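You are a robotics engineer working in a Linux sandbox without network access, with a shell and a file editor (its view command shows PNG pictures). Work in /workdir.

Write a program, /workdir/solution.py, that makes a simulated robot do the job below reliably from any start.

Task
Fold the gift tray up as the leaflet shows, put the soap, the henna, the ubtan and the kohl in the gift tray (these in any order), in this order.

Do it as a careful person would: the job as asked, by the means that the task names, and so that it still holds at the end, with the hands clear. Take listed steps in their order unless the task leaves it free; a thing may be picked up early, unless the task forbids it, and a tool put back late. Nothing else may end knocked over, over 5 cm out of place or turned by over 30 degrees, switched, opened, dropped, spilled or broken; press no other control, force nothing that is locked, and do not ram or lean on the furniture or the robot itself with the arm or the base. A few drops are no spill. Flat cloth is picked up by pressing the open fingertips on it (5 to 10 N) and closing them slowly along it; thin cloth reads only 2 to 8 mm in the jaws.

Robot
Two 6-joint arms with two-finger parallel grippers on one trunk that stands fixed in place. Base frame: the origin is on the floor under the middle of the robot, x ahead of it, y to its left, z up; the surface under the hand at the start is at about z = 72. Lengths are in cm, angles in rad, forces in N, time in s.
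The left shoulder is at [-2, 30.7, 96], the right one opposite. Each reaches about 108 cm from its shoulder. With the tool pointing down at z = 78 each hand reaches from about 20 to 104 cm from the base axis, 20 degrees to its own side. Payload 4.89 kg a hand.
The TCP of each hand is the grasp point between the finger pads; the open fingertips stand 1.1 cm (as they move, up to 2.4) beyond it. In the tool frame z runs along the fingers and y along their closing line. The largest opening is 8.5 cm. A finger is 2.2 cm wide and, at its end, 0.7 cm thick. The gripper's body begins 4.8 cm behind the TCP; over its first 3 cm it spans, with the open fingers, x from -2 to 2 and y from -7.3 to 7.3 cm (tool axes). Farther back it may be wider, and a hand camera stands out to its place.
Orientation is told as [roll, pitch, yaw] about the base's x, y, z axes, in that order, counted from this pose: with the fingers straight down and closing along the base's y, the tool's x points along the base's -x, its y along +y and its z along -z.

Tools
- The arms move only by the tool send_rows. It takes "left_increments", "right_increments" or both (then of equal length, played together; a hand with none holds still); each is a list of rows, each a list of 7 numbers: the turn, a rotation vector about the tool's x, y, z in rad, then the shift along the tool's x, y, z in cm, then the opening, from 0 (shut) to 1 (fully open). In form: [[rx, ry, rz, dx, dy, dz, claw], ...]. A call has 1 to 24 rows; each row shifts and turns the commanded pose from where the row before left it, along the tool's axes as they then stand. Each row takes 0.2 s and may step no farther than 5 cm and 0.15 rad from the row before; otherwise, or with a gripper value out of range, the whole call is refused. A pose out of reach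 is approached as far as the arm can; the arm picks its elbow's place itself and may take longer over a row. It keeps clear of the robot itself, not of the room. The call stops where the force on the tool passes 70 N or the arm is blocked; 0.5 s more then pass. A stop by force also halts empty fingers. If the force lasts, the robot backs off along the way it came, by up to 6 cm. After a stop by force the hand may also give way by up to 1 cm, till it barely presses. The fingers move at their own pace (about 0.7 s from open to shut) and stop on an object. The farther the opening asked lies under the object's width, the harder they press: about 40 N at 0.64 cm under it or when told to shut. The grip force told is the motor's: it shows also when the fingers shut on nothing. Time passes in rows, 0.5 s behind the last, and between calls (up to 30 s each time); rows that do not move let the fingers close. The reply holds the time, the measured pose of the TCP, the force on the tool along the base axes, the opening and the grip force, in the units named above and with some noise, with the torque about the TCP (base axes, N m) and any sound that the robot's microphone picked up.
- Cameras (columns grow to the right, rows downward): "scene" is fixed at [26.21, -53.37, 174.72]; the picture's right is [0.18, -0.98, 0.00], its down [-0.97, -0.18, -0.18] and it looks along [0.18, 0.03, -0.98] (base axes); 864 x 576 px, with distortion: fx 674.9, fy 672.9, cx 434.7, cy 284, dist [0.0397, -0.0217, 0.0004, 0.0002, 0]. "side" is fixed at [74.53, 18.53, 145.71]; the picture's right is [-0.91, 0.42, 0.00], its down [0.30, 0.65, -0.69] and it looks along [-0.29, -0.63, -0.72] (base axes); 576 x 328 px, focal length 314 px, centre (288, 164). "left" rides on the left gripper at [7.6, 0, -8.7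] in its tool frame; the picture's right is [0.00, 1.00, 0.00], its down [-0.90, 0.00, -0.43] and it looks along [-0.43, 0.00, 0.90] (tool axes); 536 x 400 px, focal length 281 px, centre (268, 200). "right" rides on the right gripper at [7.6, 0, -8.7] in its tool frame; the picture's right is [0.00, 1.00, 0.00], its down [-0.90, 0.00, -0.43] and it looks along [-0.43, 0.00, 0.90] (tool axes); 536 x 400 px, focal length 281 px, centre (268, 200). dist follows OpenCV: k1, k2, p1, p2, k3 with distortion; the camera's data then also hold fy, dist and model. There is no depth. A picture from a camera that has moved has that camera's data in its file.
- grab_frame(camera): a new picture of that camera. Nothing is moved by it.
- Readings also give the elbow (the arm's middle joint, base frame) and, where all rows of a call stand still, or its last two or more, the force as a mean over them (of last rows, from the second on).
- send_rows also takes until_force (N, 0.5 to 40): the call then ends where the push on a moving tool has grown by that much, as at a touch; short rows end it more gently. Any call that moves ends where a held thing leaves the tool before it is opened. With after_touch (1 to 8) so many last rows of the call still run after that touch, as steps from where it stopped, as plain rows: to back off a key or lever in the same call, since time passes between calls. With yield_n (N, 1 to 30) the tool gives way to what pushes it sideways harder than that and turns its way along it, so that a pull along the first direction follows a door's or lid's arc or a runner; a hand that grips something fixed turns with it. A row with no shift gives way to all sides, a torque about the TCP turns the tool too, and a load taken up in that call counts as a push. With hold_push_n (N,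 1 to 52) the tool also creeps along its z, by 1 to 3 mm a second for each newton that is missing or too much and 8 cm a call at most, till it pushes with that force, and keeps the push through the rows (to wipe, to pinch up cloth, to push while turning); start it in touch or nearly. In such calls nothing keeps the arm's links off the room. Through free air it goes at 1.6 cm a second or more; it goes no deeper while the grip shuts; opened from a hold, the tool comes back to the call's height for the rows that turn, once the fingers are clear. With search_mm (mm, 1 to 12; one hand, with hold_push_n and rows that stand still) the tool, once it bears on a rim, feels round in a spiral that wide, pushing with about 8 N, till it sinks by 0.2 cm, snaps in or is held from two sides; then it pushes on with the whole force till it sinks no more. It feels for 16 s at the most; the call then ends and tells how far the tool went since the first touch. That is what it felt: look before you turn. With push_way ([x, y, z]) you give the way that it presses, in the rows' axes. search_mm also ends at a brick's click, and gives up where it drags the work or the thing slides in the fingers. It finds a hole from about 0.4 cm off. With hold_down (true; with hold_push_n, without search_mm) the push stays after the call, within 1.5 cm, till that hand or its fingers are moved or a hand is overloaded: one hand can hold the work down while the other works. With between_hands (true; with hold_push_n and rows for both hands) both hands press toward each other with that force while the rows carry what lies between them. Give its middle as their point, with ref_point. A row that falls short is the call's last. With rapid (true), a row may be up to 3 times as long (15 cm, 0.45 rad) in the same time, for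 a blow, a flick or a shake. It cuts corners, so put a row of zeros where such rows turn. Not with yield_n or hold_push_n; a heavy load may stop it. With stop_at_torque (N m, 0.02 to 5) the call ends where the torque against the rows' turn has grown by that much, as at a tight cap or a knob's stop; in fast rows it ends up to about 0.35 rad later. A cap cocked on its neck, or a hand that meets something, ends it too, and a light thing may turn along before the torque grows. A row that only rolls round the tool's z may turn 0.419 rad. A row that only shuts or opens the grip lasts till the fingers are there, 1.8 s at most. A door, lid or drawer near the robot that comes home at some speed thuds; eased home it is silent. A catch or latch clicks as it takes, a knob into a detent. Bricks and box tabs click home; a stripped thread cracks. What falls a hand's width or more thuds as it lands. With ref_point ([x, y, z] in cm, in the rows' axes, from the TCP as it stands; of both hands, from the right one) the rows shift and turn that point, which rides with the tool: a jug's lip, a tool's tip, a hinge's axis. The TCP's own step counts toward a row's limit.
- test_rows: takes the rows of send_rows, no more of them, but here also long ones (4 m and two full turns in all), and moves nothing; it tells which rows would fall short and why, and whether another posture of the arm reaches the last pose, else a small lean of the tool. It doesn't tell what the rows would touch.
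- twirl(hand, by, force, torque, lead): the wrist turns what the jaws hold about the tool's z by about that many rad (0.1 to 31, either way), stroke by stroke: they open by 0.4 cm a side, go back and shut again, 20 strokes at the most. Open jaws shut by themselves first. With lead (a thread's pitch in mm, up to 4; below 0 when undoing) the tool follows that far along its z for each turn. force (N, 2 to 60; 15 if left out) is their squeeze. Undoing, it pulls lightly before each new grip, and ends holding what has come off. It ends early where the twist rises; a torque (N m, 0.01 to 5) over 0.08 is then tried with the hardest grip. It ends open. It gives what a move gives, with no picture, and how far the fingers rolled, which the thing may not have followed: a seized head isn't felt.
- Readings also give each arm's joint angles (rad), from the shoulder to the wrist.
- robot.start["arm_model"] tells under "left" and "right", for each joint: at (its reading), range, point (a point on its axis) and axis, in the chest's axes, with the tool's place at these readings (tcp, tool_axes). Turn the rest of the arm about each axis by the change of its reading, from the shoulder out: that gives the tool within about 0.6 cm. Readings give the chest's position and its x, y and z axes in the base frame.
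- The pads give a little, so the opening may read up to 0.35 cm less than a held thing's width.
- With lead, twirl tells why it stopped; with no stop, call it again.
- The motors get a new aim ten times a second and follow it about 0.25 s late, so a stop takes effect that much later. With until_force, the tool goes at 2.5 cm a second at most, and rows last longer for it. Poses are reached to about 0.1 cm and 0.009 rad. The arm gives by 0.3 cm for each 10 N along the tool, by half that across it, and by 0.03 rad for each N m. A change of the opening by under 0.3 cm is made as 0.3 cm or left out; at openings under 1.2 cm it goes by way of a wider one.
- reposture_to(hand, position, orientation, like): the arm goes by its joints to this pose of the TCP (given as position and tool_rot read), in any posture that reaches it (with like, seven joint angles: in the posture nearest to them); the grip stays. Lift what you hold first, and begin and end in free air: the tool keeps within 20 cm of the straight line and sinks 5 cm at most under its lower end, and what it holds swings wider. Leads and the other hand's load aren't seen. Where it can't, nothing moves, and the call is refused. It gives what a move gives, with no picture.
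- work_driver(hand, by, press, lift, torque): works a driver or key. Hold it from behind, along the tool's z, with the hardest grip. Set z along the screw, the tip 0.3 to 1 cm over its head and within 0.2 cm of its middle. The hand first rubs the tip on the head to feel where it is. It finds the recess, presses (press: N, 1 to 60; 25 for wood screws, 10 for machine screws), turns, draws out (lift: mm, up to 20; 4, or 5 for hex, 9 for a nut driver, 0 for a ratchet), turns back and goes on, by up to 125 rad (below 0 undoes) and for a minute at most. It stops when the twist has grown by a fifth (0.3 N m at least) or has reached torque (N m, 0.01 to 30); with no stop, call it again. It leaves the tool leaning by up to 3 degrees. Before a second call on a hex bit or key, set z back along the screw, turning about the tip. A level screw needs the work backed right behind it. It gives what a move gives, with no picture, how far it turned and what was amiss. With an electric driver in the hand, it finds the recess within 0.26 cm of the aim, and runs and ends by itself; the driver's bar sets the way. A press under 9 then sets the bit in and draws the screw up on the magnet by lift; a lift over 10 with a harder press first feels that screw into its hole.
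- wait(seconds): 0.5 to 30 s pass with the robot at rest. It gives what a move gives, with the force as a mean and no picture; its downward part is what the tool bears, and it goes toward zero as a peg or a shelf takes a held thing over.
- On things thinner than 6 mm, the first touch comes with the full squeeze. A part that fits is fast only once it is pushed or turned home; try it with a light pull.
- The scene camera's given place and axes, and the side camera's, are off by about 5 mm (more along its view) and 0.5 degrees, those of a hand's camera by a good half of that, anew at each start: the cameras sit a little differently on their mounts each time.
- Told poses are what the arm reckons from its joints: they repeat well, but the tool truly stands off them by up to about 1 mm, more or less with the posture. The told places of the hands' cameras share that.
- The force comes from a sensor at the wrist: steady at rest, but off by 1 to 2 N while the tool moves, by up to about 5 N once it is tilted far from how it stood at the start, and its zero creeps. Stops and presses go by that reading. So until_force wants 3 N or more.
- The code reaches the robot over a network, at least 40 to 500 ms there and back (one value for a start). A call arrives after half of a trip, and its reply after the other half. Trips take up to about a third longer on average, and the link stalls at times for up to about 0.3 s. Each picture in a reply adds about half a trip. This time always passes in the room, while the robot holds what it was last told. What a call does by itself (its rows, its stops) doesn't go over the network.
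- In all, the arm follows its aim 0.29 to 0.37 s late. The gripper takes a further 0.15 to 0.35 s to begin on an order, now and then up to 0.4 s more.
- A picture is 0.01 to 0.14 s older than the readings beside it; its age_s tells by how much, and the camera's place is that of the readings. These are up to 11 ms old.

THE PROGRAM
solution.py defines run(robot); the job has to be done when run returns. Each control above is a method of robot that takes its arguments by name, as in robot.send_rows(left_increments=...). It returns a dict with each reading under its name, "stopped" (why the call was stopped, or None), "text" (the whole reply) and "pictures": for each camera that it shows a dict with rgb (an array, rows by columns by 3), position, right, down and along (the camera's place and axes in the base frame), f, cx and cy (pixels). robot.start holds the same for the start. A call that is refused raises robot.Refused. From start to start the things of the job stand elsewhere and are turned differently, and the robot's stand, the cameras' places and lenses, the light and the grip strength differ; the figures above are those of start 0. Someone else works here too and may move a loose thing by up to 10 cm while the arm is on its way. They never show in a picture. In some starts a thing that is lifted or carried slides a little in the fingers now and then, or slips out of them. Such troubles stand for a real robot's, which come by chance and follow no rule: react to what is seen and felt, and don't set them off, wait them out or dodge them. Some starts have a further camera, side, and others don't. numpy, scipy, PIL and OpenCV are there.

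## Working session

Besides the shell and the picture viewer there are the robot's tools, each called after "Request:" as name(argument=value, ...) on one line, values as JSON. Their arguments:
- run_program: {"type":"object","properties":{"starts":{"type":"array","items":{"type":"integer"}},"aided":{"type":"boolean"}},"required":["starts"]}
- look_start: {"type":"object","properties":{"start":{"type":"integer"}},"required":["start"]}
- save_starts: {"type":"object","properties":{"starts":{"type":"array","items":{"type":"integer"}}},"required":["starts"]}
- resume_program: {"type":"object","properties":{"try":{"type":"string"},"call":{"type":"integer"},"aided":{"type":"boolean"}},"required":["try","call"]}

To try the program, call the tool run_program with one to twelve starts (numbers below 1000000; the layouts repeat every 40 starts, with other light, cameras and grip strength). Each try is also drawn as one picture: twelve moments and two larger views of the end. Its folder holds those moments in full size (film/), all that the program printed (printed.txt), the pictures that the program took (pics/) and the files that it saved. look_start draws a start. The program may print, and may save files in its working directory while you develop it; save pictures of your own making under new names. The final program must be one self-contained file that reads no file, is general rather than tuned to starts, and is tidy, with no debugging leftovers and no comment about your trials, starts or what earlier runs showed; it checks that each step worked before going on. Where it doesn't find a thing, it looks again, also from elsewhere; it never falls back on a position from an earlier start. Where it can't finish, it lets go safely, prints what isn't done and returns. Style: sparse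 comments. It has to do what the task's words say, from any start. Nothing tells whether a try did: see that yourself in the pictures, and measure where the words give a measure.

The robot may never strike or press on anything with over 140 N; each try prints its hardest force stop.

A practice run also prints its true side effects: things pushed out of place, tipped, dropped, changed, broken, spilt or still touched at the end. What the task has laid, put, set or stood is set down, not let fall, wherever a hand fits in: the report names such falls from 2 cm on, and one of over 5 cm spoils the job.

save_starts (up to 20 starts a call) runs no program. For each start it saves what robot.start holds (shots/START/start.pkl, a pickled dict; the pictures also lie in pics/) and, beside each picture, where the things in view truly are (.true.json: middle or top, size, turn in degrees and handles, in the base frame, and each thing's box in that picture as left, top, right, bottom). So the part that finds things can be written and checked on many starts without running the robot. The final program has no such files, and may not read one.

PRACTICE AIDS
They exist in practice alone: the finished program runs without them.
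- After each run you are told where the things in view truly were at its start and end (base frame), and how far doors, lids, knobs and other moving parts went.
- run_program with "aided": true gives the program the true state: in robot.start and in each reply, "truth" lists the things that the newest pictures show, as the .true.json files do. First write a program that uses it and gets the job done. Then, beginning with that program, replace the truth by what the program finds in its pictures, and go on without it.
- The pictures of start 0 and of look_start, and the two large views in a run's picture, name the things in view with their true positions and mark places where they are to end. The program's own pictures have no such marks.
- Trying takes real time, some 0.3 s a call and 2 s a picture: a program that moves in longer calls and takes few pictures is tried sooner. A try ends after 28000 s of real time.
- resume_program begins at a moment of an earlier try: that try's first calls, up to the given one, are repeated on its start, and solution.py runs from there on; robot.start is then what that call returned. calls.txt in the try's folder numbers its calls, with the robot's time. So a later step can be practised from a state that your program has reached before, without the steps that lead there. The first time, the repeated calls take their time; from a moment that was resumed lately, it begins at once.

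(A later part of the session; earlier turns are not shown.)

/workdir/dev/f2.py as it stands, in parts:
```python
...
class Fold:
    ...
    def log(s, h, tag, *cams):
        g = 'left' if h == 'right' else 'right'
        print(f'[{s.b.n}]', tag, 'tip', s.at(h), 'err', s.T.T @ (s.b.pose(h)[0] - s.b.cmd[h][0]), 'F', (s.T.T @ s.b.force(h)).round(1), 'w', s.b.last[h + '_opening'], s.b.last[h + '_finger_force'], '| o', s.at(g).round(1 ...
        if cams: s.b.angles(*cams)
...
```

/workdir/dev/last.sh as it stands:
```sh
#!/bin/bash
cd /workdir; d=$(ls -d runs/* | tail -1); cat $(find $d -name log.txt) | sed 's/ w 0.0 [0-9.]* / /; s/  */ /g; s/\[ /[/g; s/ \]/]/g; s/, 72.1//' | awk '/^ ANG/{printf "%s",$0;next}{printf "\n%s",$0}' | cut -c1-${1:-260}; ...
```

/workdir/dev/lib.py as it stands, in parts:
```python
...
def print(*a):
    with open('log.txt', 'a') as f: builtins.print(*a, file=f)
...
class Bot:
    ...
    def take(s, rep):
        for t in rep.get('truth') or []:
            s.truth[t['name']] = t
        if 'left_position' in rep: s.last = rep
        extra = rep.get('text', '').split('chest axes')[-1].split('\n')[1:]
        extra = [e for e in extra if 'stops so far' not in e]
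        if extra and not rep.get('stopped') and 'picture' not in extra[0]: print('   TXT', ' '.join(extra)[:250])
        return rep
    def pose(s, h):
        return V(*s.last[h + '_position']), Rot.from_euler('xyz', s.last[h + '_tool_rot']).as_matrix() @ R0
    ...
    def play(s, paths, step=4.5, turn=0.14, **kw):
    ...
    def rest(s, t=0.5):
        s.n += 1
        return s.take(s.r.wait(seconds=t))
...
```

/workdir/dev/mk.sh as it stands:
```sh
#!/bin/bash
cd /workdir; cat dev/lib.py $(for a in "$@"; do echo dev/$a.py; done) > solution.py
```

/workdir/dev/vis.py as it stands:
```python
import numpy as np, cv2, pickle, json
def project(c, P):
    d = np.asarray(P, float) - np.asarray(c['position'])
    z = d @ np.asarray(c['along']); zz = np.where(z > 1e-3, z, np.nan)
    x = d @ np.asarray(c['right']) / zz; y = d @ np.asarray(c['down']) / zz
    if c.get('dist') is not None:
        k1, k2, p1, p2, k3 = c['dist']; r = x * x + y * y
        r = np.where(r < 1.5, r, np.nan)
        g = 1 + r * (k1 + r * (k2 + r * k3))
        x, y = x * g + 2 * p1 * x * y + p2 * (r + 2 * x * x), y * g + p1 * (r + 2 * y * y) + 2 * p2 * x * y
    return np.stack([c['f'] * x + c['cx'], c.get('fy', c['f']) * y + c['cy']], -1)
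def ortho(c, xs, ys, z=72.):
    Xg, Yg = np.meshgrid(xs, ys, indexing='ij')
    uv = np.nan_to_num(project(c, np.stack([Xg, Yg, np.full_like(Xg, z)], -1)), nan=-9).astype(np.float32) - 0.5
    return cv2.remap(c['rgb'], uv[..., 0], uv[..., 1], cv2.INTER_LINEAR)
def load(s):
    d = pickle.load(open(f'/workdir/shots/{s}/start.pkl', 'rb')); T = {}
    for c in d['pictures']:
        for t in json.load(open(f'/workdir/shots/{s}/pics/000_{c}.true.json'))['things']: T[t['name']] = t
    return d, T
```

```bash
cd /workdir && dev/last.sh 400
```

```text
t: 266.4
left_position: [52.74, -10.8, 81.79]
left_tool_rot: [-0.002, -0.003, 0.67]
left_wrist_force: [-0.6, 0.7, 0.4]
left_torque: [-0.13, -0.03, 0.05]
left_opening: 0.0
left_finger_force: 34.4
left_joint angles: [0.656, 0.696, 0.0, 1.491, 2.189, 1.573, 1.325]
left_elbow: [27.19, 24.8, 128.6]
right_position: [61.99, -22.71, 74.62]
right_tool_rot: [0.256, -0.012, 0.674]
right_wrist_force: [-0.8, 1.1, 46.9]
right_still pressing with: 46
right_torque: [-0.09, 0.09, 0.0]
right_opening: 0.0
right_finger_force: 32.9
right_joint angles: [0.016, 0.642, 0.0, 1.822, 2.314, 1.361, -0.677]
right_elbow: [31.5, -40.91, 129.99]
left joints allow a turn about the tool's z of: [4.363, -1.745]
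chest position: [-0.09, 0.02, 96.01]
chest axes: [[1.0, 0.0, 0.001], [0.0, 1.0, -0.0003], [-0.001, 0.0003, 1.0]]
['stopped', 'text', 't', 'left_position', 'left_tool_rot', 'left_wrist_force', 'left_torque', 'left_opening', 'left_finger_force', 'left_joint angles', 'left_elbow', 'right_position', 'right_tool_rot', 'right_wrist_force', 'right_still pressing with', 'right_torque', 'right_opening', 'right_finger_force', 'right_joint angles', 'right_elbow', "left joints allow a turn about the tool's z of", 'chest
[2] 7.0 tip [-10.43 -0.06 6.95] err [0.04 -0.07 -0.05] F [-0.7 0.3 0.1] | o [4. -0.1 0.3] [-1. 0. 46.] ANG bw=84 fw=84 lbe=86 lfe=83 liw=68 low=50 lwt=48 [59.2, -19.0] -52.0 0
t: 267.9
left_position: [52.69, -10.84, 81.31]
left_tool_rot: [-0.002, -0.003, 0.67]
left_wrist_force: [-0.2, 0.7, 0.1]
left_mean force: [0.04, 0.79, 0.48]
left_torque: [-0.09, 0.0, 0.03]
left_opening: 0.0
left_finger_force: 34.9
left_joint angles: [0.656, 0.703, 0.0, 1.492, 2.197, 1.573, 1.326]
left_elbow: [27.4, 24.7, 128.42]
right_position: [61.99, -22.71, 74.62]
right_tool_rot: [0.256, -0.012, 0.674]
right_wrist_force: [-0.5, 1.3, 46.3]
right_mean force: [-0.46, 1.2, 46.58]
right_still pressing with: 46
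right_torque: [-0.11, 0.12, 0.01]
right_opening: 0.0
right_finger_force: 33.4
right_joint angles: [0.016, 0.642, 0.0, 1.822, 2.314, 1.361, -0.677]
right_elbow: [31.5, -40.91, 129.99]
left joints allow a turn about the tool's z of: [4.363, -1.745]
chest position: [-0.09, 0.02, 96.01]
chest axes: [[1.0, 0.0, 0.001], [0.0, 1.0, -0.0004], [-0.001, 0.0004, 1.0]]
[5] 6.8 tip [-10.48 -0. 6.85] err [-0. -0.01 0.05] F [-0.2 0. 1.7] | o [4. -0.1 0.3] [-1. 1. 47.] ANG bw=84 fw=84 lbe=86 lfe=83 liw=69 low=50 lwt=48 [59.2, -19.0] -52.0 0
t: 270.3
left_position: [52.71, -10.77, 81.21]
left_tool_rot: [-0.002, -0.002, 0.67]
left_wrist_force: [-0.1, 0.2, 1.7]
left_mean force: [-0.19, 0.21, 1.48]
left_torque: [-0.12, 0.04, 0.03]
left_opening: 0.0
left_finger_force: 34.1
left_joint angles: [0.654, 0.703, 0.0, 1.496, 2.201, 1.573, 1.325]
left_elbow: [27.4, 24.7, 128.42]
right_position: [61.99, -22.71, 74.62]
right_tool_rot: [0.256, -0.012, 0.674]
right_wrist_force: [-0.3, 1.3, 46.6]
right_mean force: [-0.34, 1.25, 46.45]
right_still pressing with: 46
right_torque: [-0.1, 0.14, 0.03]
right_opening: 0.0
right_finger_force: 32.6
right_joint angles: [0.016, 0.642, 0.0, 1.822, 2.314, 1.361, -0.677]
right_elbow: [31.5, -40.91, 129.99]
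left joints allow a turn about the tool's z of: [4.363, -1.745]
chest position: [-0.1, 0.02, 96.01]
chest axes: [[1.0, 0.0, 0.001], [0.0, 1.0, -0.0004], [-0.001, 0.0004, 1.0]]
[8] 6.6 tip [-10.47 -0.02 6.82] err [-0.01 -0.03 0.22] F [0.2 1. 5.6] | o [4. -0.1 0.3] [-1. 1. 46.] ANG bw=84 fw=84 lbe=86 lfe=82 liw=69 low=50 lwt=48 [59.2, -19.0] -52.0 0
t: 272.6
left_position: [52.69, -10.78, 81.18]
left_tool_rot: [-0.005, -0.004, 0.67]
left_wrist_force: [0.9, 0.5, 5.6]
left_mean force: [0.1, -0.12, 5.22]
left_torque: [-0.1, 0.02, 0.03]
left_opening: 0.0
left_finger_force: 34.4
left_joint angles: [0.656, 0.703, 0.0, 1.497, 2.206, 1.573, 1.326]
left_elbow: [27.4, 24.7, 128.42]
right_position: [61.99, -22.71, 74.62]
right_tool_rot: [0.256, -0.012, 0.674]
right_wrist_force: [-0.3, 1.2, 46.2]
right_mean force: [-0.26, 1.15, 46.39]
right_still pressing with: 46
right_torque: [-0.1, 0.13, 0.02]
right_opening: 0.0
right_finger_force: 33.2
right_joint angles: [0.016, 0.642, 0.0, 1.822, 2.314, 1.361, -0.677]
right_elbow: [31.5, -40.91, 129.99]
left joints allow a turn about the tool's z of: [4.363, -1.745]
chest position: [-0.1, 0.02, 96.01]
chest axes: [[1.0, 0.0, 0.001], [0.0, 1.0, -0.0004], [-0.001, 0.0004, 1.0]]
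[11] 6.4 tip [-10.33 -0.01 6.77] err [0.13 -0.02 0.37] F [-0.3 -1.2 8.3] | o [4. -0.1 0.3] [-1. 1. 46.] ANG bw=84 fw=84 lbe=86 lfe=85 liw=69 low=51 lwt=48 [59.2, -19.0] -52.0 0
t: 274.9
left_position: [52.78, -10.88, 81.13]
left_tool_rot: [-0.007, -0.002, 0.67]
left_wrist_force: [-1.1, -0.5, 8.3]
left_mean force: [-0.87, -0.35, 8.35]
left_torque: [-0.1, -0.01, 0.04]
left_opening: 0.0
left_finger_force: 34.9
left_joint angles: [0.654, 0.707, 0.0, 1.494, 2.206, 1.571, 1.325]
left_elbow: [27.49, 24.59, 128.31]
right_position: [61.99, -22.71, 74.62]
right_tool_rot: [0.256, -0.012, 0.674]
right_wrist_force: [-0.1, 1.1, 46.1]
right_mean force: [-0.08, 1.24, 46.22]
right_still pressing with: 46
right_torque: [-0.07, 0.12, 0.01]
right_opening: 0.0
right_finger_force: 32.7
right_joint angles: [0.016, 0.642, 0.0, 1.822, 2.314, 1.361, -0.677]
right_elbow: [31.5, -40.91, 129.99]
left joints allow a turn about the tool's z of: [4.363, -1.745]
chest position: [-0.11, 0.02, 96.01]
chest axes: [[1.0, 0.0, 0.0011], [0.0, 1.0, -0.0004], [-0.0011, 0.0004, 1.0]]
[14] 6.2 tip [-10.35 -0.02 6.74] err [0.11 -0.03 0.54] F [0.3 -0.2 10.9] | o [4. -0.1 0.3] [-1. 1. 46.] ANG bw=84 fw=85 lbe=86 lfe=84 liw=69 low=50 lwt=48 [59.2, -19.0] -52.0 0
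t: 277.2
left_position: [52.76, -10.87, 81.1]
left_tool_rot: [-0.009, -0.004, 0.67]
left_wrist_force: [0.0, -0.4, 10.9]
left_mean force: [0.04, -0.55, 10.75]
left_torque: [-0.12, -0.01, 0.03]
left_opening: 0.0
left_finger_force: 34.6
left_joint angles: [0.654, 0.707, 0.0, 1.497, 2.211, 1.571, 1.325]
left_elbow: [27.4, 24.57, 128.3]
right_position: [61.98, -22.71, 74.62]
right_tool_rot: [0.256, -0.012, 0.674]
right_wrist_force: [0.3, 1.1, 46.0]
right_mean force: [-0.01, 1.24, 46.15]
right_still pressing with: 46
right_torque: [-0.08, 0.15, -0.01]
right_opening: 0.0
right_finger_force: 33.1
right_joint angles: [0.016, 0.642, 0.0, 1.822, 2.314, 1.361, -0.677]
right_elbow: [31.5, -40.91, 129.99]
left joints allow a turn about the tool's z of: [4.363, -1.745]
chest position: [-0.11, 0.02, 96.01]
chest axes: [[1.0, 0.0, 0.0011], [0.0, 1.0, -0.0004], [-0.0011, 0.0004, 1.0]]
[17] 6.0 tip [-10.33 0.01 6.68] err [0.12 -0. 0.68] F [0.3 -0.5 14.2] | o [4. -0.1 0.3] [-1. 1. 46.] ANG bw=85 fw=85 lbe=86 lfe=85 liw=70 low=51 lwt=48 [59.2, -19.0] -52.0 0
t: 279.6
left_position: [52.79, -10.86, 81.04]
left_tool_rot: [-0.011, -0.003, 0.67]
left_wrist_force: [-0.2, -0.6, 14.2]
left_mean force: [-0.22, -0.3, 14.57]
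left_torque: [-0.12, -0.01, 0.04]
left_opening: 0.0
left_finger_force: 34.9
left_joint angles: [0.654, 0.707, 0.0, 1.499, 2.215, 1.571, 1.325]
left_elbow: [27.4, 24.57, 128.3]
right_position: [61.98, -22.71, 74.62]
right_tool_rot: [0.256, -0.012, 0.674]
right_wrist_force: [0.2, 1.2, 45.9]
right_mean force: [0.14, 1.15, 46.02]
right_still pressing with: 46
right_torque: [-0.1, 0.14, 0.02]
right_opening: 0.0
right_finger_force: 32.8
right_joint angles: [0.016, 0.642, 0.0, 1.822, 2.314, 1.361, -0.677]
right_elbow: [31.5, -40.91, 129.99]
left joints allow a turn about the tool's z of: [4.363, -1.745]
chest position: [-0.11, 0.02, 96.01]
chest axes: [[1.0, 0.0, 0.0012], [0.0, 1.0, -0.0004], [-0.0012, 0.0004, 1.0]]
[20] 5.8 tip [-10.26 0. 6.64] err [0.19 -0.01 0.84] F [0.5 -0.4 16.6] | o [4. -0.1 0.3] [-1. 1. 46.] ANG bw=85 fw=85 lbe=88 lfe=86 liw=70 low=51 lwt=48 [59.2, -19.0] -52.0 0
t: 281.8
left_position: [52.83, -10.92, 81.0]
left_tool_rot: [-0.012, -0.003, 0.67]
left_wrist_force: [0.0, -0.7, 16.6]
left_mean force: [-0.3, -0.54, 16.65]
left_torque: [-0.12, 0.04, 0.03]
left_opening: 0.0
left_finger_force: 32.9
left_joint angles: [0.654, 0.709, 0.0, 1.497, 2.217, 1.571, 1.325]
left_elbow: [27.51, 24.57, 128.3]
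right_position: [61.98, -22.71, 74.62]
right_tool_rot: [0.254, -0.012, 0.674]
right_wrist_force: [0.2, 1.3, 45.9]
right_mean force: [0.22, 1.19, 45.9]
right_still pressing with: 46
right_torque: [-0.12, 0.11, 0.01]
right_opening: 0.0
right_finger_force: 32.9
right_joint angles: [0.016, 0.644, 0.0, 1.822, 2.314, 1.361, -0.677]
right_elbow: [31.5, -40.91, 129.99]
left joints allow a turn about the tool's z of: [4.363, -1.745]
chest position: [-0.12, 0.02, 96.01]
chest axes: [[1.0, 0.0, 0.0012], [0.0, 1.0, -0.0004], [-0.0012, 0.0004, 1.0]]
[23] 5.6 tip [-10.17 -0.02 6.57] err [0.27 -0.03 0.97] F [1.3 -1.6 20.4] | o [4. -0.1 0.3] [-1. 1. 46.] ANG bw=86 fw=86 lbe=89 lfe=87 liw=72 low=52 lwt=48 [59.2, -19.0] -52.0 0
t: 284.1
left_position: [52.86, -11.0, 80.93]
left_tool_rot: [-0.014, -0.004, 0.67]
left_wrist_force: [-0.5, -2.0, 20.4]
left_mean force: [-0.32, -1.62, 20.35]
left_torque: [-0.17, 0.0, 0.03]
left_opening: 0.0
left_finger_force: 32.6
left_joint angles: [0.654, 0.71, 0.0, 1.497, 2.222, 1.569, 1.325]
left_elbow: [27.48, 24.61, 128.21]
right_position: [61.98, -22.71, 74.62]
right_tool_rot: [0.254, -0.012, 0.674]
right_wrist_force: [0.5, 1.3, 45.7]
right_mean force: [0.39, 1.25, 45.79]
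right_still pressing with: 46
right_torque: [-0.09, 0.14, 0.02]
right_opening: 0.0
right_finger_force: 32.7
right_joint angles: [0.016, 0.644, 0.0, 1.822, 2.314, 1.361, -0.677]
right_elbow: [31.5, -40.91, 129.99]
left joints allow a turn about the tool's z of: [4.363, -1.745]
chest position: [-0.12, 0.02, 96.01]
chest axes: [[1.0, 0.0, 0.0013], [0.0, 1.0, -0.0004], [-0.0013, 0.0004, 1.0]]
[26] 7.5 tip [-10.44 -0.02 7.42] err [0.03 -0.03 -0.08] F [-0.3 0.2 -0.4] | o [4. -0.1 0.3] [-1. 0. 46.] ANG bw=85 fw=84 lbe=86 lfe=83 liw=65 low=50 lwt=46 [59.2, -19.0] -52.0 0
t: 286.5
left_position: [52.72, -10.81, 81.78]
left_tool_rot: [-0.002, -0.003, 0.67]
left_wrist_force: [0.0, 0.4, -0.4]
left_mean force: [-0.35, 0.64, -0.31]
left_torque: [-0.06, -0.02, 0.0]
left_opening: 0.0
left_finger_force: 34.4
left_joint angles: [0.656, 0.696, 0.0, 1.491, 2.189, 1.573, 1.326]
left_elbow: [27.21, 24.8, 128.6]
right_position: [61.99, -22.71, 74.62]
right_tool_rot: [0.256, -0.012, 0.674]
right_wrist_force: [-0.7, 1.3, 46.4]
right_mean force: [-0.48, 1.3, 46.5]
right_still pressing with: 46
right_torque: [-0.08, 0.11, 0.0]
right_opening: 0.0
right_finger_force: 32.5
right_joint angles: [0.014, 0.642, 0.0, 1.822, 2.314, 1.361, -0.677]
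right_elbow: [31.5, -40.91, 129.99]
left joints allow a turn about the tool's z of: [4.363, -1.745]
chest position: [-0.09, 0.02, 96.01]
chest axes: [[1.0, 0.0, 0.001], [0.0, 1.0, -0.0004], [-0.001, 0.0004, 1.0]]
```

```bash
cd /workdir && python - <<'EOF'
import re
s=open('dev/lib.py').read()
s=s.replace("""        extra = rep.get('text', '').split('chest axes')[-1].split('\\n')[1:]
""","""        for k in rep:
            if k not in ('stopped', 'text', 't', 'truth', 'pictures') and not k.startswith(('left', 'right', 'chest')) and 'stops so far' not in k: print('   KEY', k, str(rep[k])[:200])
        extra = rep.get('text', '').split('chest axes')[-1].split('\\n')[1:]
""")
open('dev/lib.py','w').write(s)
EOF
cat > dev/e13.py <<'EOF'
def run(robot):
    b = Bot(robot); s = Fold(b); b.skip = 'right'; h = 'left'; k = -1; s.z0 = -0.06
    P = lambda u, z, w: s.pose(k * (10.83 + u - w / 2), 0, z, -90, w)
    for z, w in ((2.2, .8), (2.0, .8), (1.8, .8), (1.8, .6), (1.6, .6), (1.4, .6), (1.2, .6), (1.0, .6)):
        r = b.play({h: [P(0.15, z, w)] * 3}); s.log(h, f'{z}', h, 'right')
    b.play({h: [P(1.5, 1.4, 3.6)] * 4}); s.log(h, 'open', h)
    b.play({h: [P(1.5, 10, 3.6)] * 4}); b.rest(10); s.log(h, 'up', h, 'right')
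EOF
dev/mk.sh f2 e13
```

```text
(no output)
```

Request:
resume_program(try="034_start13", call=126, aided=true)

```text
start 13: the program ran to its end; ended at 294 s after 30 calls; force stops 0; side effects: gift tray is still touched; picture: runs/036_start13/film.png
truly, at the start (base frame, cm): gift tray middle [59.5, -19.4, 72.1], turned -51.0 degrees; soap middle [32.0, 5.9, 73.3], turned -109.0 degrees; gift tray inside top [59.8, -19.1, 72.3], turned -51.0 degrees; henna middle [69.1, -45.8, 73.1], turned -159.0 degrees; ubtan middle [53.8, 25.0, 73.5], turned -159.0 degrees; kohl middle [91.5, -38.4, 73.1], turned 4.0 degrees; gift tray left back ear middle [58.7, -2.8, 72.1], turned to 0.0 degrees (shut 90.0, open 0.0); gift tray left wall top middle [48.6, -5.7, 72.1], turned to 0.0 degrees (shut 90.0, open 0.0); gift tray left inner wall middle [46.5, -3.0, 72.1], turned to 0.0 degrees (shut 90.0, open 0.0); gift tray left outer wall middle [50.8, -8.4, 72.1], turned to 0.0 degrees (shut 90.0, open 0.0); gift tray back wall middle [67.2, -13.3, 72.1], turned to 0.0 degrees (shut 90.0, open 0.0); leaflet middle [86.2, -11.5, 85.3], turned -57.0 degrees; gift tray right front ear middle [60.3, -36.0, 72.1], turned to 0.0 degrees (shut 90.0, open 0.0); gift tray right wall top middle [70.4, -33.1, 72.1], turned to 0.0 degrees (shut 90.0, open 0.0); gift tray right inner wall middle [72.5, -35.7, 72.1], turned to 0.0 degrees (shut 90.0, open 0.0); gift tray right outer wall middle [68.2, -30.3, 72.1], turned to 0.0 degrees (shut 90.0, open 0.0)
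truly, at the end (base frame, cm): gift tray middle [59.2, -19.0, 72.1], turned -52.0 degrees; soap middle [32.0, 5.9, 73.3], turned -109.0 degrees; gift tray inside top [59.5, -18.7, 72.3], turned -52.0 degrees; henna middle [77.1, -54.9, 73.1], turned -159.0 degrees; ubtan middle [53.8, 25.0, 73.5], turned -159.0 degrees; kohl middle [91.5, -38.4, 73.1], turned 4.0 degrees; gift tray left wall top middle [52.6, -10.8, 78.5], turned to 79.2 degrees (shut 90.0, open 0.0); gift tray right front ear middle [63.0, -29.9, 75.3], turned to 82.6 degrees (shut 90.0, open 0.0); gift tray right back ear middle [68.8, -25.1, 75.3], turned to 84.4 degrees (shut 90.0, open 0.0); gift tray front wall middle [53.9, -23.2, 75.3], turned to 87.7 degrees (shut 90.0, open 0.0); gift tray back wall middle [64.5, -14.8, 75.3], turned to 87.8 degrees (shut 90.0, open 0.0); gift tray left inner wall middle [52.9, -11.0, 75.5], turned to 100.0 degrees (shut 90.0, open 0.0); gift tray left outer wall middle [52.4, -10.5, 75.3], turned to 89.6 degrees (shut 90.0, open 0.0); gift tray left back ear middle [55.6, -8.4, 75.3], turned to 89.6 degrees (shut 90.0, open 0.0); gift tray left front ear middle [49.7, -13.1, 75.3], turned to 89.6 degrees (shut 90.0, open 0.0); gift tray right outer wall middle [67.9, -30.0, 72.2], turned to 0.0 degrees (shut 90.0, open 0.0)
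truly, parts that move: gift tray left back ear turns from 90 (shut) to 0 (open) degrees: 0 at the start, 0 to 93.9 on the way, 89.6 at the end; gift tray left wall top turns from 90 (shut) to 0 (open) degrees: 0 at the start, 0 to 80.4 on the way, 79.2 at the end; gift tray left inner wall turns from 90 (shut) to 0 (open) degrees: 0 at the start, 0 to 110.2 on the way, 100 at the end; gift tray left outer wall turns from 90 (shut) to 0 (open) degrees: 0 at the start, 0 to 90.1 on the way, 89.6 at the end; gift tray back wall turns from 90 (shut) to 0 (open) degrees: 0 at the start, 0 to 87.8 on the way, 87.8 at the end; gift tray right front ear turns from 90 (shut) to 0 (open) degrees: 0 at the start, 0 to 82.6 on the way, 82.6 at the end; gift tray right wall top turns from 90 (shut) to 0 (open) degrees: 0 at the start, 0 to 0 on the way, 0 at the end; gift tray right inner wall turns from 90 (shut) to 0 (open) degrees: 0 at the start, 0 to 0 on the way, 0 at the end
```

```bash
cd /workdir && dev/last.sh 300
```

```text
 KEY taken 
 KEY arm_model {'left': {'at': [0.32306, 0.45413, 0.0, 1.44234, 1.89578, 1.57027, 0.32306], 'range': [[-2.96706, 2.96706], [-1.65806, 1.95477], [0.0, 0.0], [0.03491, 2.86234], [-1.15192, 4.76475], [-2.96706, 2.96706
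[1] 2.2 tip [-10.53 -0. 2.45] err [0.04 -0. 0.25] F [1.1 0.1 9.6] w 0.93 7.5 | o [4. -0.1 0.3] [-1. 1. 46.]
 KEY taken 
 KEY taken  ANG bw=84 fw=84 lbe=90 lfe=90 liw=107 low=90 lwt=73 [59.2, -19.0] -52.0 0
[4] 2.0 tip [-10.54 -0. 2.22] err [0.04 -0. 0.22] F [-0.8 0.9 9.8] w 0.93 7.6 | o [4. -0.1 0.3] [-1. 1. 46.]
 KEY taken 
 KEY taken  ANG bw=84 fw=84 lbe=90 lfe=90 liw=106 low=90 lwt=74 [59.2, -19.0] -52.0 0
[7] 1.8 tip [-10.54 -0. 2.02] err [0.03 0. 0.22] F [0.5 -0.9 9.8] w 0.93 7.5 | o [4. -0.1 0.3] [-1. 1. 46.]
 KEY taken 
 KEY taken  ANG bw=84 fw=84 lbe=90 lfe=90 liw=106 low=90 lwt=74 [59.2, -19.0] -52.0 0
[10] 1.8 tip [-10.55 0.01 1.98] err [0.13 0. 0.19] F [1.9 0.4 8.5] w 0.93 15.2 | o [4. -0.1 0.3] [-1. 0. 46.]
 KEY taken 
 KEY taken  ANG bw=84 fw=84 lbe=90 lfe=90 liw=106 low=90 lwt=75 [59.2, -19.0] -52.0 0
[13] 1.6 tip [-10.54 0. 1.98] err [0.14 -0. 0.39] F [0.4 -0. 13.4] w 0.93 15.3 | o [4. -0.1 0.3] [-1. 1. 46.]
 KEY taken 
 KEY taken  ANG bw=84 fw=84 lbe=90 lfe=90 liw=106 low=90 lwt=75 [59.2, -19.0] -52.0 0
[16] 1.4 tip [-10.54 0. 1.97] err [0.14 -0. 0.58] F [-1.1 0. 17.6] w 0.93 14.9 | o [4. -0.1 0.3] [-1. 1. 46.]
 KEY taken 
 KEY taken  ANG bw=84 fw=84 lbe=90 lfe=90 liw=104 low=90 lwt=76 [59.2, -19.0] -52.0 0
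[19] 1.2 tip [-10.54 0.02 1.88] err [0.14 0.01 0.69] F [-2.4 -0.3 20.5] w 0.93 15.4 | o [4. -0.1 0.3] [-1. 1. 46.]
 KEY taken 
 KEY taken  ANG bw=84 fw=84 lbe=90 lfe=90 liw=102 low=90 lwt=78 [59.2, -19.0] -52.0 0
[22] 1.0 tip [-10.53 0.03 1.66] err [0.15 0.02 0.67] F [-1.4 -0. 20.5] w 0.93 15.5 | o [4. -0.1 0.3] [-1. 1. 46.]
 KEY taken 
 KEY taken  ANG bw=84 fw=84 lbe=90 lfe=90 liw=100 low=90 lwt=80 [59.2, -19.0] -52.0 0
[25] open tip [-10.59 -0.03 1.12] err [-0.06 -0.02 -0.29] F [-0.7 0.1 0.4] w 3.63 0.0 | o [4. -0.1 0.3] [-1. 1. 47.]
 KEY taken  ANG bw=88 fw=87 lbe=90 lfe=90 liw=100 low=90 lwt=79 [59.2, -19.0] -52.0 0
[28] up tip [-10.5 0.03 9.73] err [0.03 0.04 -0.28] F [-0. 0.3 -0.2] w 3.63 0.1 | o [4. -0.1 0.3] [-1. 0. 46.]
 KEY taken 
 KEY taken  ANG bw=88 fw=88 lbe=90 lfe=90 liw=100 low=90 lwt=79 [59.2, -19.0] -52.0 0
```

```bash
cd /workdir && sed -i "s/('stopped', 'text', 't', 'truth', 'pictures')/('stopped', 'text', 't', 'truth', 'pictures', 'taken', 'arm_model')/" dev/lib.py && tail -2 runs/036_start13/calls.txt && cat > dev/e13.py <<'EOF'
def run(robot):
    b = Bot(robot); s = Fold(b); b.skip = 'right'; h = 'left'; k = -1; s.z0 = -0.06
    P = lambda u, z, w: s.pose(k * (10.83 + u - w / 2), 0, z, -90, w)
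    r = b.play({h: [P(-0.5, 10, 0)] * 5 + [P(-0.5, 7.4, 0)]})
    for z in (7.0, 6.7, 6.5, 6.3, 6.1, 5.8, 5.5, 5.2, 7.5):
        r = b.play({h: [P(-0.5, z, 0)] * 3}); s.log(h, f'{z}', h, 'right')
    b.rest(10); s.log(h, 'rest', h, 'right')
EOF
dev/mk.sh f2 e13
```

```text
155 293.7 s grab_frame
156 294.1 s grab_frame
```

Request:
resume_program(try="036_start13", call=156, aided=true)

```text
start 13: the program ran to its end; ended at 329 s after 31 calls; force stops 0; side effects: gift tray is still touched; picture: runs/037_start13/film.png
truly, at the start (base frame, cm): gift tray middle [59.5, -19.4, 72.1], turned -51.0 degrees; soap middle [32.0, 5.9, 73.3], turned -109.0 degrees; gift tray inside top [59.8, -19.1, 72.3], turned -51.0 degrees; henna middle [69.1, -45.8, 73.1], turned -159.0 degrees; ubtan middle [53.8, 25.0, 73.5], turned -159.0 degrees; kohl middle [91.5, -38.4, 73.1], turned 4.0 degrees; gift tray left back ear middle [58.7, -2.8, 72.1], turned to 0.0 degrees (shut 90.0, open 0.0); gift tray left wall top middle [48.6, -5.7, 72.1], turned to 0.0 degrees (shut 90.0, open 0.0); gift tray left inner wall middle [46.5, -3.0, 72.1], turned to 0.0 degrees (shut 90.0, open 0.0); gift tray left outer wall middle [50.8, -8.4, 72.1], turned to 0.0 degrees (shut 90.0, open 0.0); gift tray back wall middle [67.2, -13.3, 72.1], turned to 0.0 degrees (shut 90.0, open 0.0); leaflet middle [86.2, -11.5, 85.3], turned -57.0 degrees; gift tray right front ear middle [60.3, -36.0, 72.1], turned to 0.0 degrees (shut 90.0, open 0.0); gift tray right wall top middle [70.4, -33.1, 72.1], turned to 0.0 degrees (shut 90.0, open 0.0); gift tray right inner wall middle [72.5, -35.7, 72.1], turned to 0.0 degrees (shut 90.0, open 0.0); gift tray right outer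 wall middle [68.2, -30.3, 72.1], turned to 0.0 degrees (shut 90.0, open 0.0)
truly, at the end (base frame, cm): gift tray middle [59.2, -19.0, 72.1], turned -52.0 degrees; soap middle [32.0, 5.9, 73.3], turned -109.0 degrees; gift tray inside top [59.5, -18.8, 72.3], turned -52.0 degrees; henna middle [77.1, -54.9, 73.1], turned -159.0 degrees; ubtan middle [53.8, 25.0, 73.5], turned -159.0 degrees; kohl middle [91.5, -38.4, 73.1], turned 4.0 degrees; gift tray left wall top middle [52.6, -10.8, 78.4], turned to 92.9 degrees (shut 90.0, open 0.0); gift tray left inner wall middle [52.9, -11.1, 75.3], turned to 86.5 degrees (shut 90.0, open 0.0); gift tray left outer wall middle [52.4, -10.5, 75.3], turned to 89.6 degrees (shut 90.0, open 0.0); gift tray right front ear middle [63.0, -29.9, 75.3], turned to 82.6 degrees (shut 90.0, open 0.0); gift tray right back ear middle [68.8, -25.1, 75.3], turned to 84.4 degrees (shut 90.0, open 0.0); gift tray left back ear middle [55.6, -8.4, 75.3], turned to 89.6 degrees (shut 90.0, open 0.0); gift tray left front ear middle [49.7, -13.1, 75.3], turned to 89.6 degrees (shut 90.0, open 0.0); gift tray front wall middle [53.9, -23.2, 75.3], turned to 87.8 degrees (shut 90.0, open 0.0); gift tray back wall middle [64.5, -14.8, 75.3], turned to 87.9 degrees (shut 90.0, open 0.0); gift tray right outer wall middle [67.9, -30.0, 72.2], turned to 0.0 degrees (shut 90.0, open 0.0)
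truly, parts that move: gift tray left back ear turns from 90 (shut) to 0 (open) degrees: 0 at the start, 0 to 90.1 on the way, 89.6 at the end; gift tray left wall top turns from 90 (shut) to 0 (open) degrees: 0 at the start, 0 to 93.9 on the way, 92.9 at the end; gift tray left inner wall turns from 90 (shut) to 0 (open) degrees: 0 at the start, 0 to 110.1 on the way, 86.5 at the end; gift tray left outer wall turns from 90 (shut) to 0 (open) degrees: 0 at the start, 0 to 90.4 on the way, 89.6 at the end; gift tray back wall turns from 90 (shut) to 0 (open) degrees: 0 at the start, 0 to 87.9 on the way, 87.9 at the end; gift tray right front ear turns from 90 (shut) to 0 (open) degrees: 0 at the start, 0 to 82.6 on the way, 82.6 at the end; gift tray right wall top turns from 90 (shut) to 0 (open) degrees: 0 at the start, 0 to 0 on the way, 0 at the end; gift tray right inner wall turns from 90 (shut) to 0 (open) degrees: 0 at the start, 0 to 0 on the way, 0 at the end
```

```bash
cd /workdir && dev/last.sh 300
```

```text
[2] 7.0 tip [-10.3 0.03 6.99] err [0.02 0.02 -0.01] F [-0.2 0.4 -0.1] | o [4. -0.1 0.3] [-1. 0. 47.] ANG bw=88 fw=88 lbe=90 lfe=90 liw=100 low=90 lwt=79 [59.2, -19.0] -52.0 0
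[5] 6.7 tip [-10.34 0.02 6.68] err [-0.01 0.01 -0.02] F [-0.6 -0.1 0.] | o [4. -0.1 0.3] [-1. 0. 47.] ANG bw=88 fw=88 lbe=90 lfe=90 liw=100 low=90 lwt=79 [59.2, -19.0] -52.0 0
[8] 6.5 tip [-10.36 0.04 6.65] err [-0.04 0.04 0.15] F [0.4 0.7 3.4] | o [4. -0.1 0.3] [-1. 0. 46.] ANG bw=88 fw=88 lbe=90 lfe=90 liw=100 low=90 lwt=79 [59.2, -19.0] -52.0 0
[11] 6.3 tip [-10.36 0.03 6.63] err [-0.04 0.02 0.33] F [-0.3 0.3 7.3] | o [4. -0.1 0.3] [-1. 0. 46.] ANG bw=88 fw=88 lbe=90 lfe=90 liw=100 low=90 lwt=79 [59.2, -19.0] -52.0 0
[14] 6.1 tip [-10.29 0.01 6.63] err [0.02 0.01 0.53] F [-0.8 0.5 11.1] | o [4. -0.1 0.3] [-1. 1. 46.] ANG bw=88 fw=88 lbe=90 lfe=90 liw=100 low=90 lwt=79 [59.2, -19.0] -52.0 0
[17] 5.8 tip [-10.26 0.02 6.59] err [0.05 0.01 0.79] F [-3.3 0.2 16.9] | o [4. -0.1 0.3] [-0. 1. 46.] ANG bw=88 fw=88 lbe=90 lfe=90 liw=97 low=90 lwt=82 [59.2, -19.0] -52.0 0
[20] 5.5 tip [-10.23 0.03 6.54] err [0.08 0.03 1.04] F [-2.3 -1.1 21.3] | o [4. -0.1 0.3] [-1. 1. 46.] ANG bw=88 fw=88 lbe=90 lfe=90 liw=92 low=90 lwt=88 [59.2, -19.0] -52.0 0
[23] 5.2 tip [-10.21 0.02 6.48] err [0.09 0.02 1.28] F [-3.8 -1.2 26.9] | o [4. -0.1 0.3] [-0. 1. 45.] ANG bw=88 fw=88 lbe=90 lfe=90 liw=86 low=90 lwt=94 [59.2, -19.0] -52.0 0
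[26] 7.5 tip [-10.35 -0. 7.46] err [-0.02 -0. -0.04] F [-0.2 0.2 -0.1] | o [4. -0.1 0.3] [-1. 0. 47.] ANG bw=88 fw=88 lbe=90 lfe=90 liw=86 low=90 lwt=93 [59.2, -19.0] -52.0 0
[29] rest tip [-10.37 0.05 7.51] err [-0.04 0.05 0.01] F [-0.1 0.3 -0.1] | o [4. -0.1 0.3] [-1. 0. 46.] ANG bw=88 fw=88 lbe=90 lfe=90 liw=86 low=90 lwt=93 [59.2, -19.0] -52.0 0
```

```bash
cd /workdir
cat dev/t1.py dev/tops.py; python - <<'EOF'
import json
T=json.load(open('/workdir/shots/13/pics/000_scene.true.json'))
for t in T['things']:
    if not t['name'].startswith('gift tray ') or 'inside' in t['name'] or 'back wall' in t['name']: print(t)
EOF
```

```text
import sys; sys.path.insert(0,'/workdir/dev')
from vis import *
for s in range(30):
    d,T=load(s)
    xs=np.arange(-10,140,0.25); ys=np.arange(-130,70,0.25)
    im=ortho(d['pictures']['scene'],xs,ys).astype(float)+1
    m=((im[...,2]>1.25*im[...,0])&(im[...,2]>1.02*im[...,1])&(im[...,2]>30)).astype(np.uint8)
    m=cv2.morphologyEx(m,cv2.MORPH_OPEN,np.ones((5,5)))
    m&=(im.sum(-1)<400)
    cs,_=cv2.findContours(m,cv2.RETR_LIST,cv2.CHAIN_APPROX_NONE)
    P=np.vstack([c[:,0] for c in cs if len(c)>200]); P=np.c_[xs[P[:,1]],ys[P[:,0]]]
    g=np.array(T['gift tray']['centre'][:2]); best=(0,)
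    for a in np.radians(np.arange(-30,60,0.25)):
        n=np.array([np.cos(a),np.sin(a)]); t=(g-P)@n
        hs,e=np.histogram(t,np.arange(8,30,0.25)); hs=np.convolve(hs,[1,1],'same'); k=hs.argmax()
        if hs[k]>best[0]: best=(hs[k],np.degrees(a),e[k])
    a=np.radians(best[1]); n=np.array([np.cos(a),np.sin(a)]); l=np.array([-n[1],n[0]])
    f=lambda p:np.round([(np.array(p[:2])-g)@n+best[2],(np.array(p[:2])-g)@l]).astype(int).tolist()
    print(s,'edge ang %.1f dist %.1f'%best[1:],'rel yaw %.0f'%((T['gift tray']['yaw']-best[1])%180-90),{k[:2]:f(T[k]['centre']) for k in ['soap','ubtan','henna','kohl','leaflet'] if k in T},'R',f([6,-42]),'L',f([6,42]))
import sys; sys.path.insert(0,'/workdir/dev')
from vis import *
xs=np.arange(130,-10,-0.5); ys=np.arange(60,-130,-0.5)
W=[]
for s in range(30):
    d,T=load(s); im=ortho(d['pictures']['scene'],xs,ys).copy()
    px=lambda x,y:(int((60-y)*2),int((130-x)*2))
    for yb,col in((42,(255,255,0)),(-42,(255,0,0))):
        cv2.circle(im,px(6,yb),5,col,-1); cv2.circle(im,px(6,yb),184,col,1)
    cv2.putText(im,str(s),(5,20),0,0.7,(255,255,255),2)
    W.append(im)
cv2.imwrite('/workdir/pics/tops.png',np.vstack([np.hstack(W[i*5:i*5+5]) for i in range(6)])[...,::-1])
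{'name': 'gift tray', 'centre': [59.5, -19.4, 72.1], 'size': [21.6, 13.3, 0.3], 'yaw': -51.0, 'tilt': 0, 'foot_top_z': [72.0, 72.3], 'box': [372, 283, 543, 411]}
{'name': 'soap', 'centre': [32.0, 5.9, 73.3], 'size': [7.5, 4.8, 2.6], 'yaw': -109.0, 'tilt': 0, 'foot_top_z': [72.0, 74.6], 'box': [172, 426, 242, 492]}
{'name': 'gift tray inside', 'top': [59.8, -19.1, 72.3], 'size': [17.2, 10.6], 'yaw': -51.0}
{'name': 'henna', 'centre': [69.1, -45.8, 73.1], 'size': [8.0, 5.0, 2.2], 'yaw': -159.0, 'tilt': 0, 'foot_top_z': [72.0, 74.2], 'box': [631, 318, 671, 377]}
{'name': 'ubtan', 'centre': [53.8, 25.0, 73.5], 'size': [4.8, 4.8, 3.0], 'yaw': -159.0, 'tilt': 0, 'foot_top_z': [72.0, 75.0], 'box': [141, 254, 180, 291]}
{'name': 'kohl', 'centre': [91.5, -38.4, 73.1], 'size': [4.0, 4.0, 2.2], 'yaw': 4.0, 'tilt': 0, 'foot_top_z': [72.0, 74.2], 'box': [631, 188, 660, 215]}
{'name': 'gift tray back wall', 'centre': [67.2, -13.3, 72.1], 'moves': 'turns', 'axis': [0.62, -0.78, 0.0], 'pivot': [64.7, -15.2, 72.1], 'now': 0.0, 'shut_open': [90.0, 0.0], 'box': [362, 248, 510, 324]}
{'name': 'leaflet', 'centre': [86.2, -11.5, 85.3], 'size': [42.0, 19.3, 26.5], 'yaw': -57.0, 'tilt': 0, 'foot_top_z': [72.0, 98.5], 'box': [307, 11, 625, 256]}
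```

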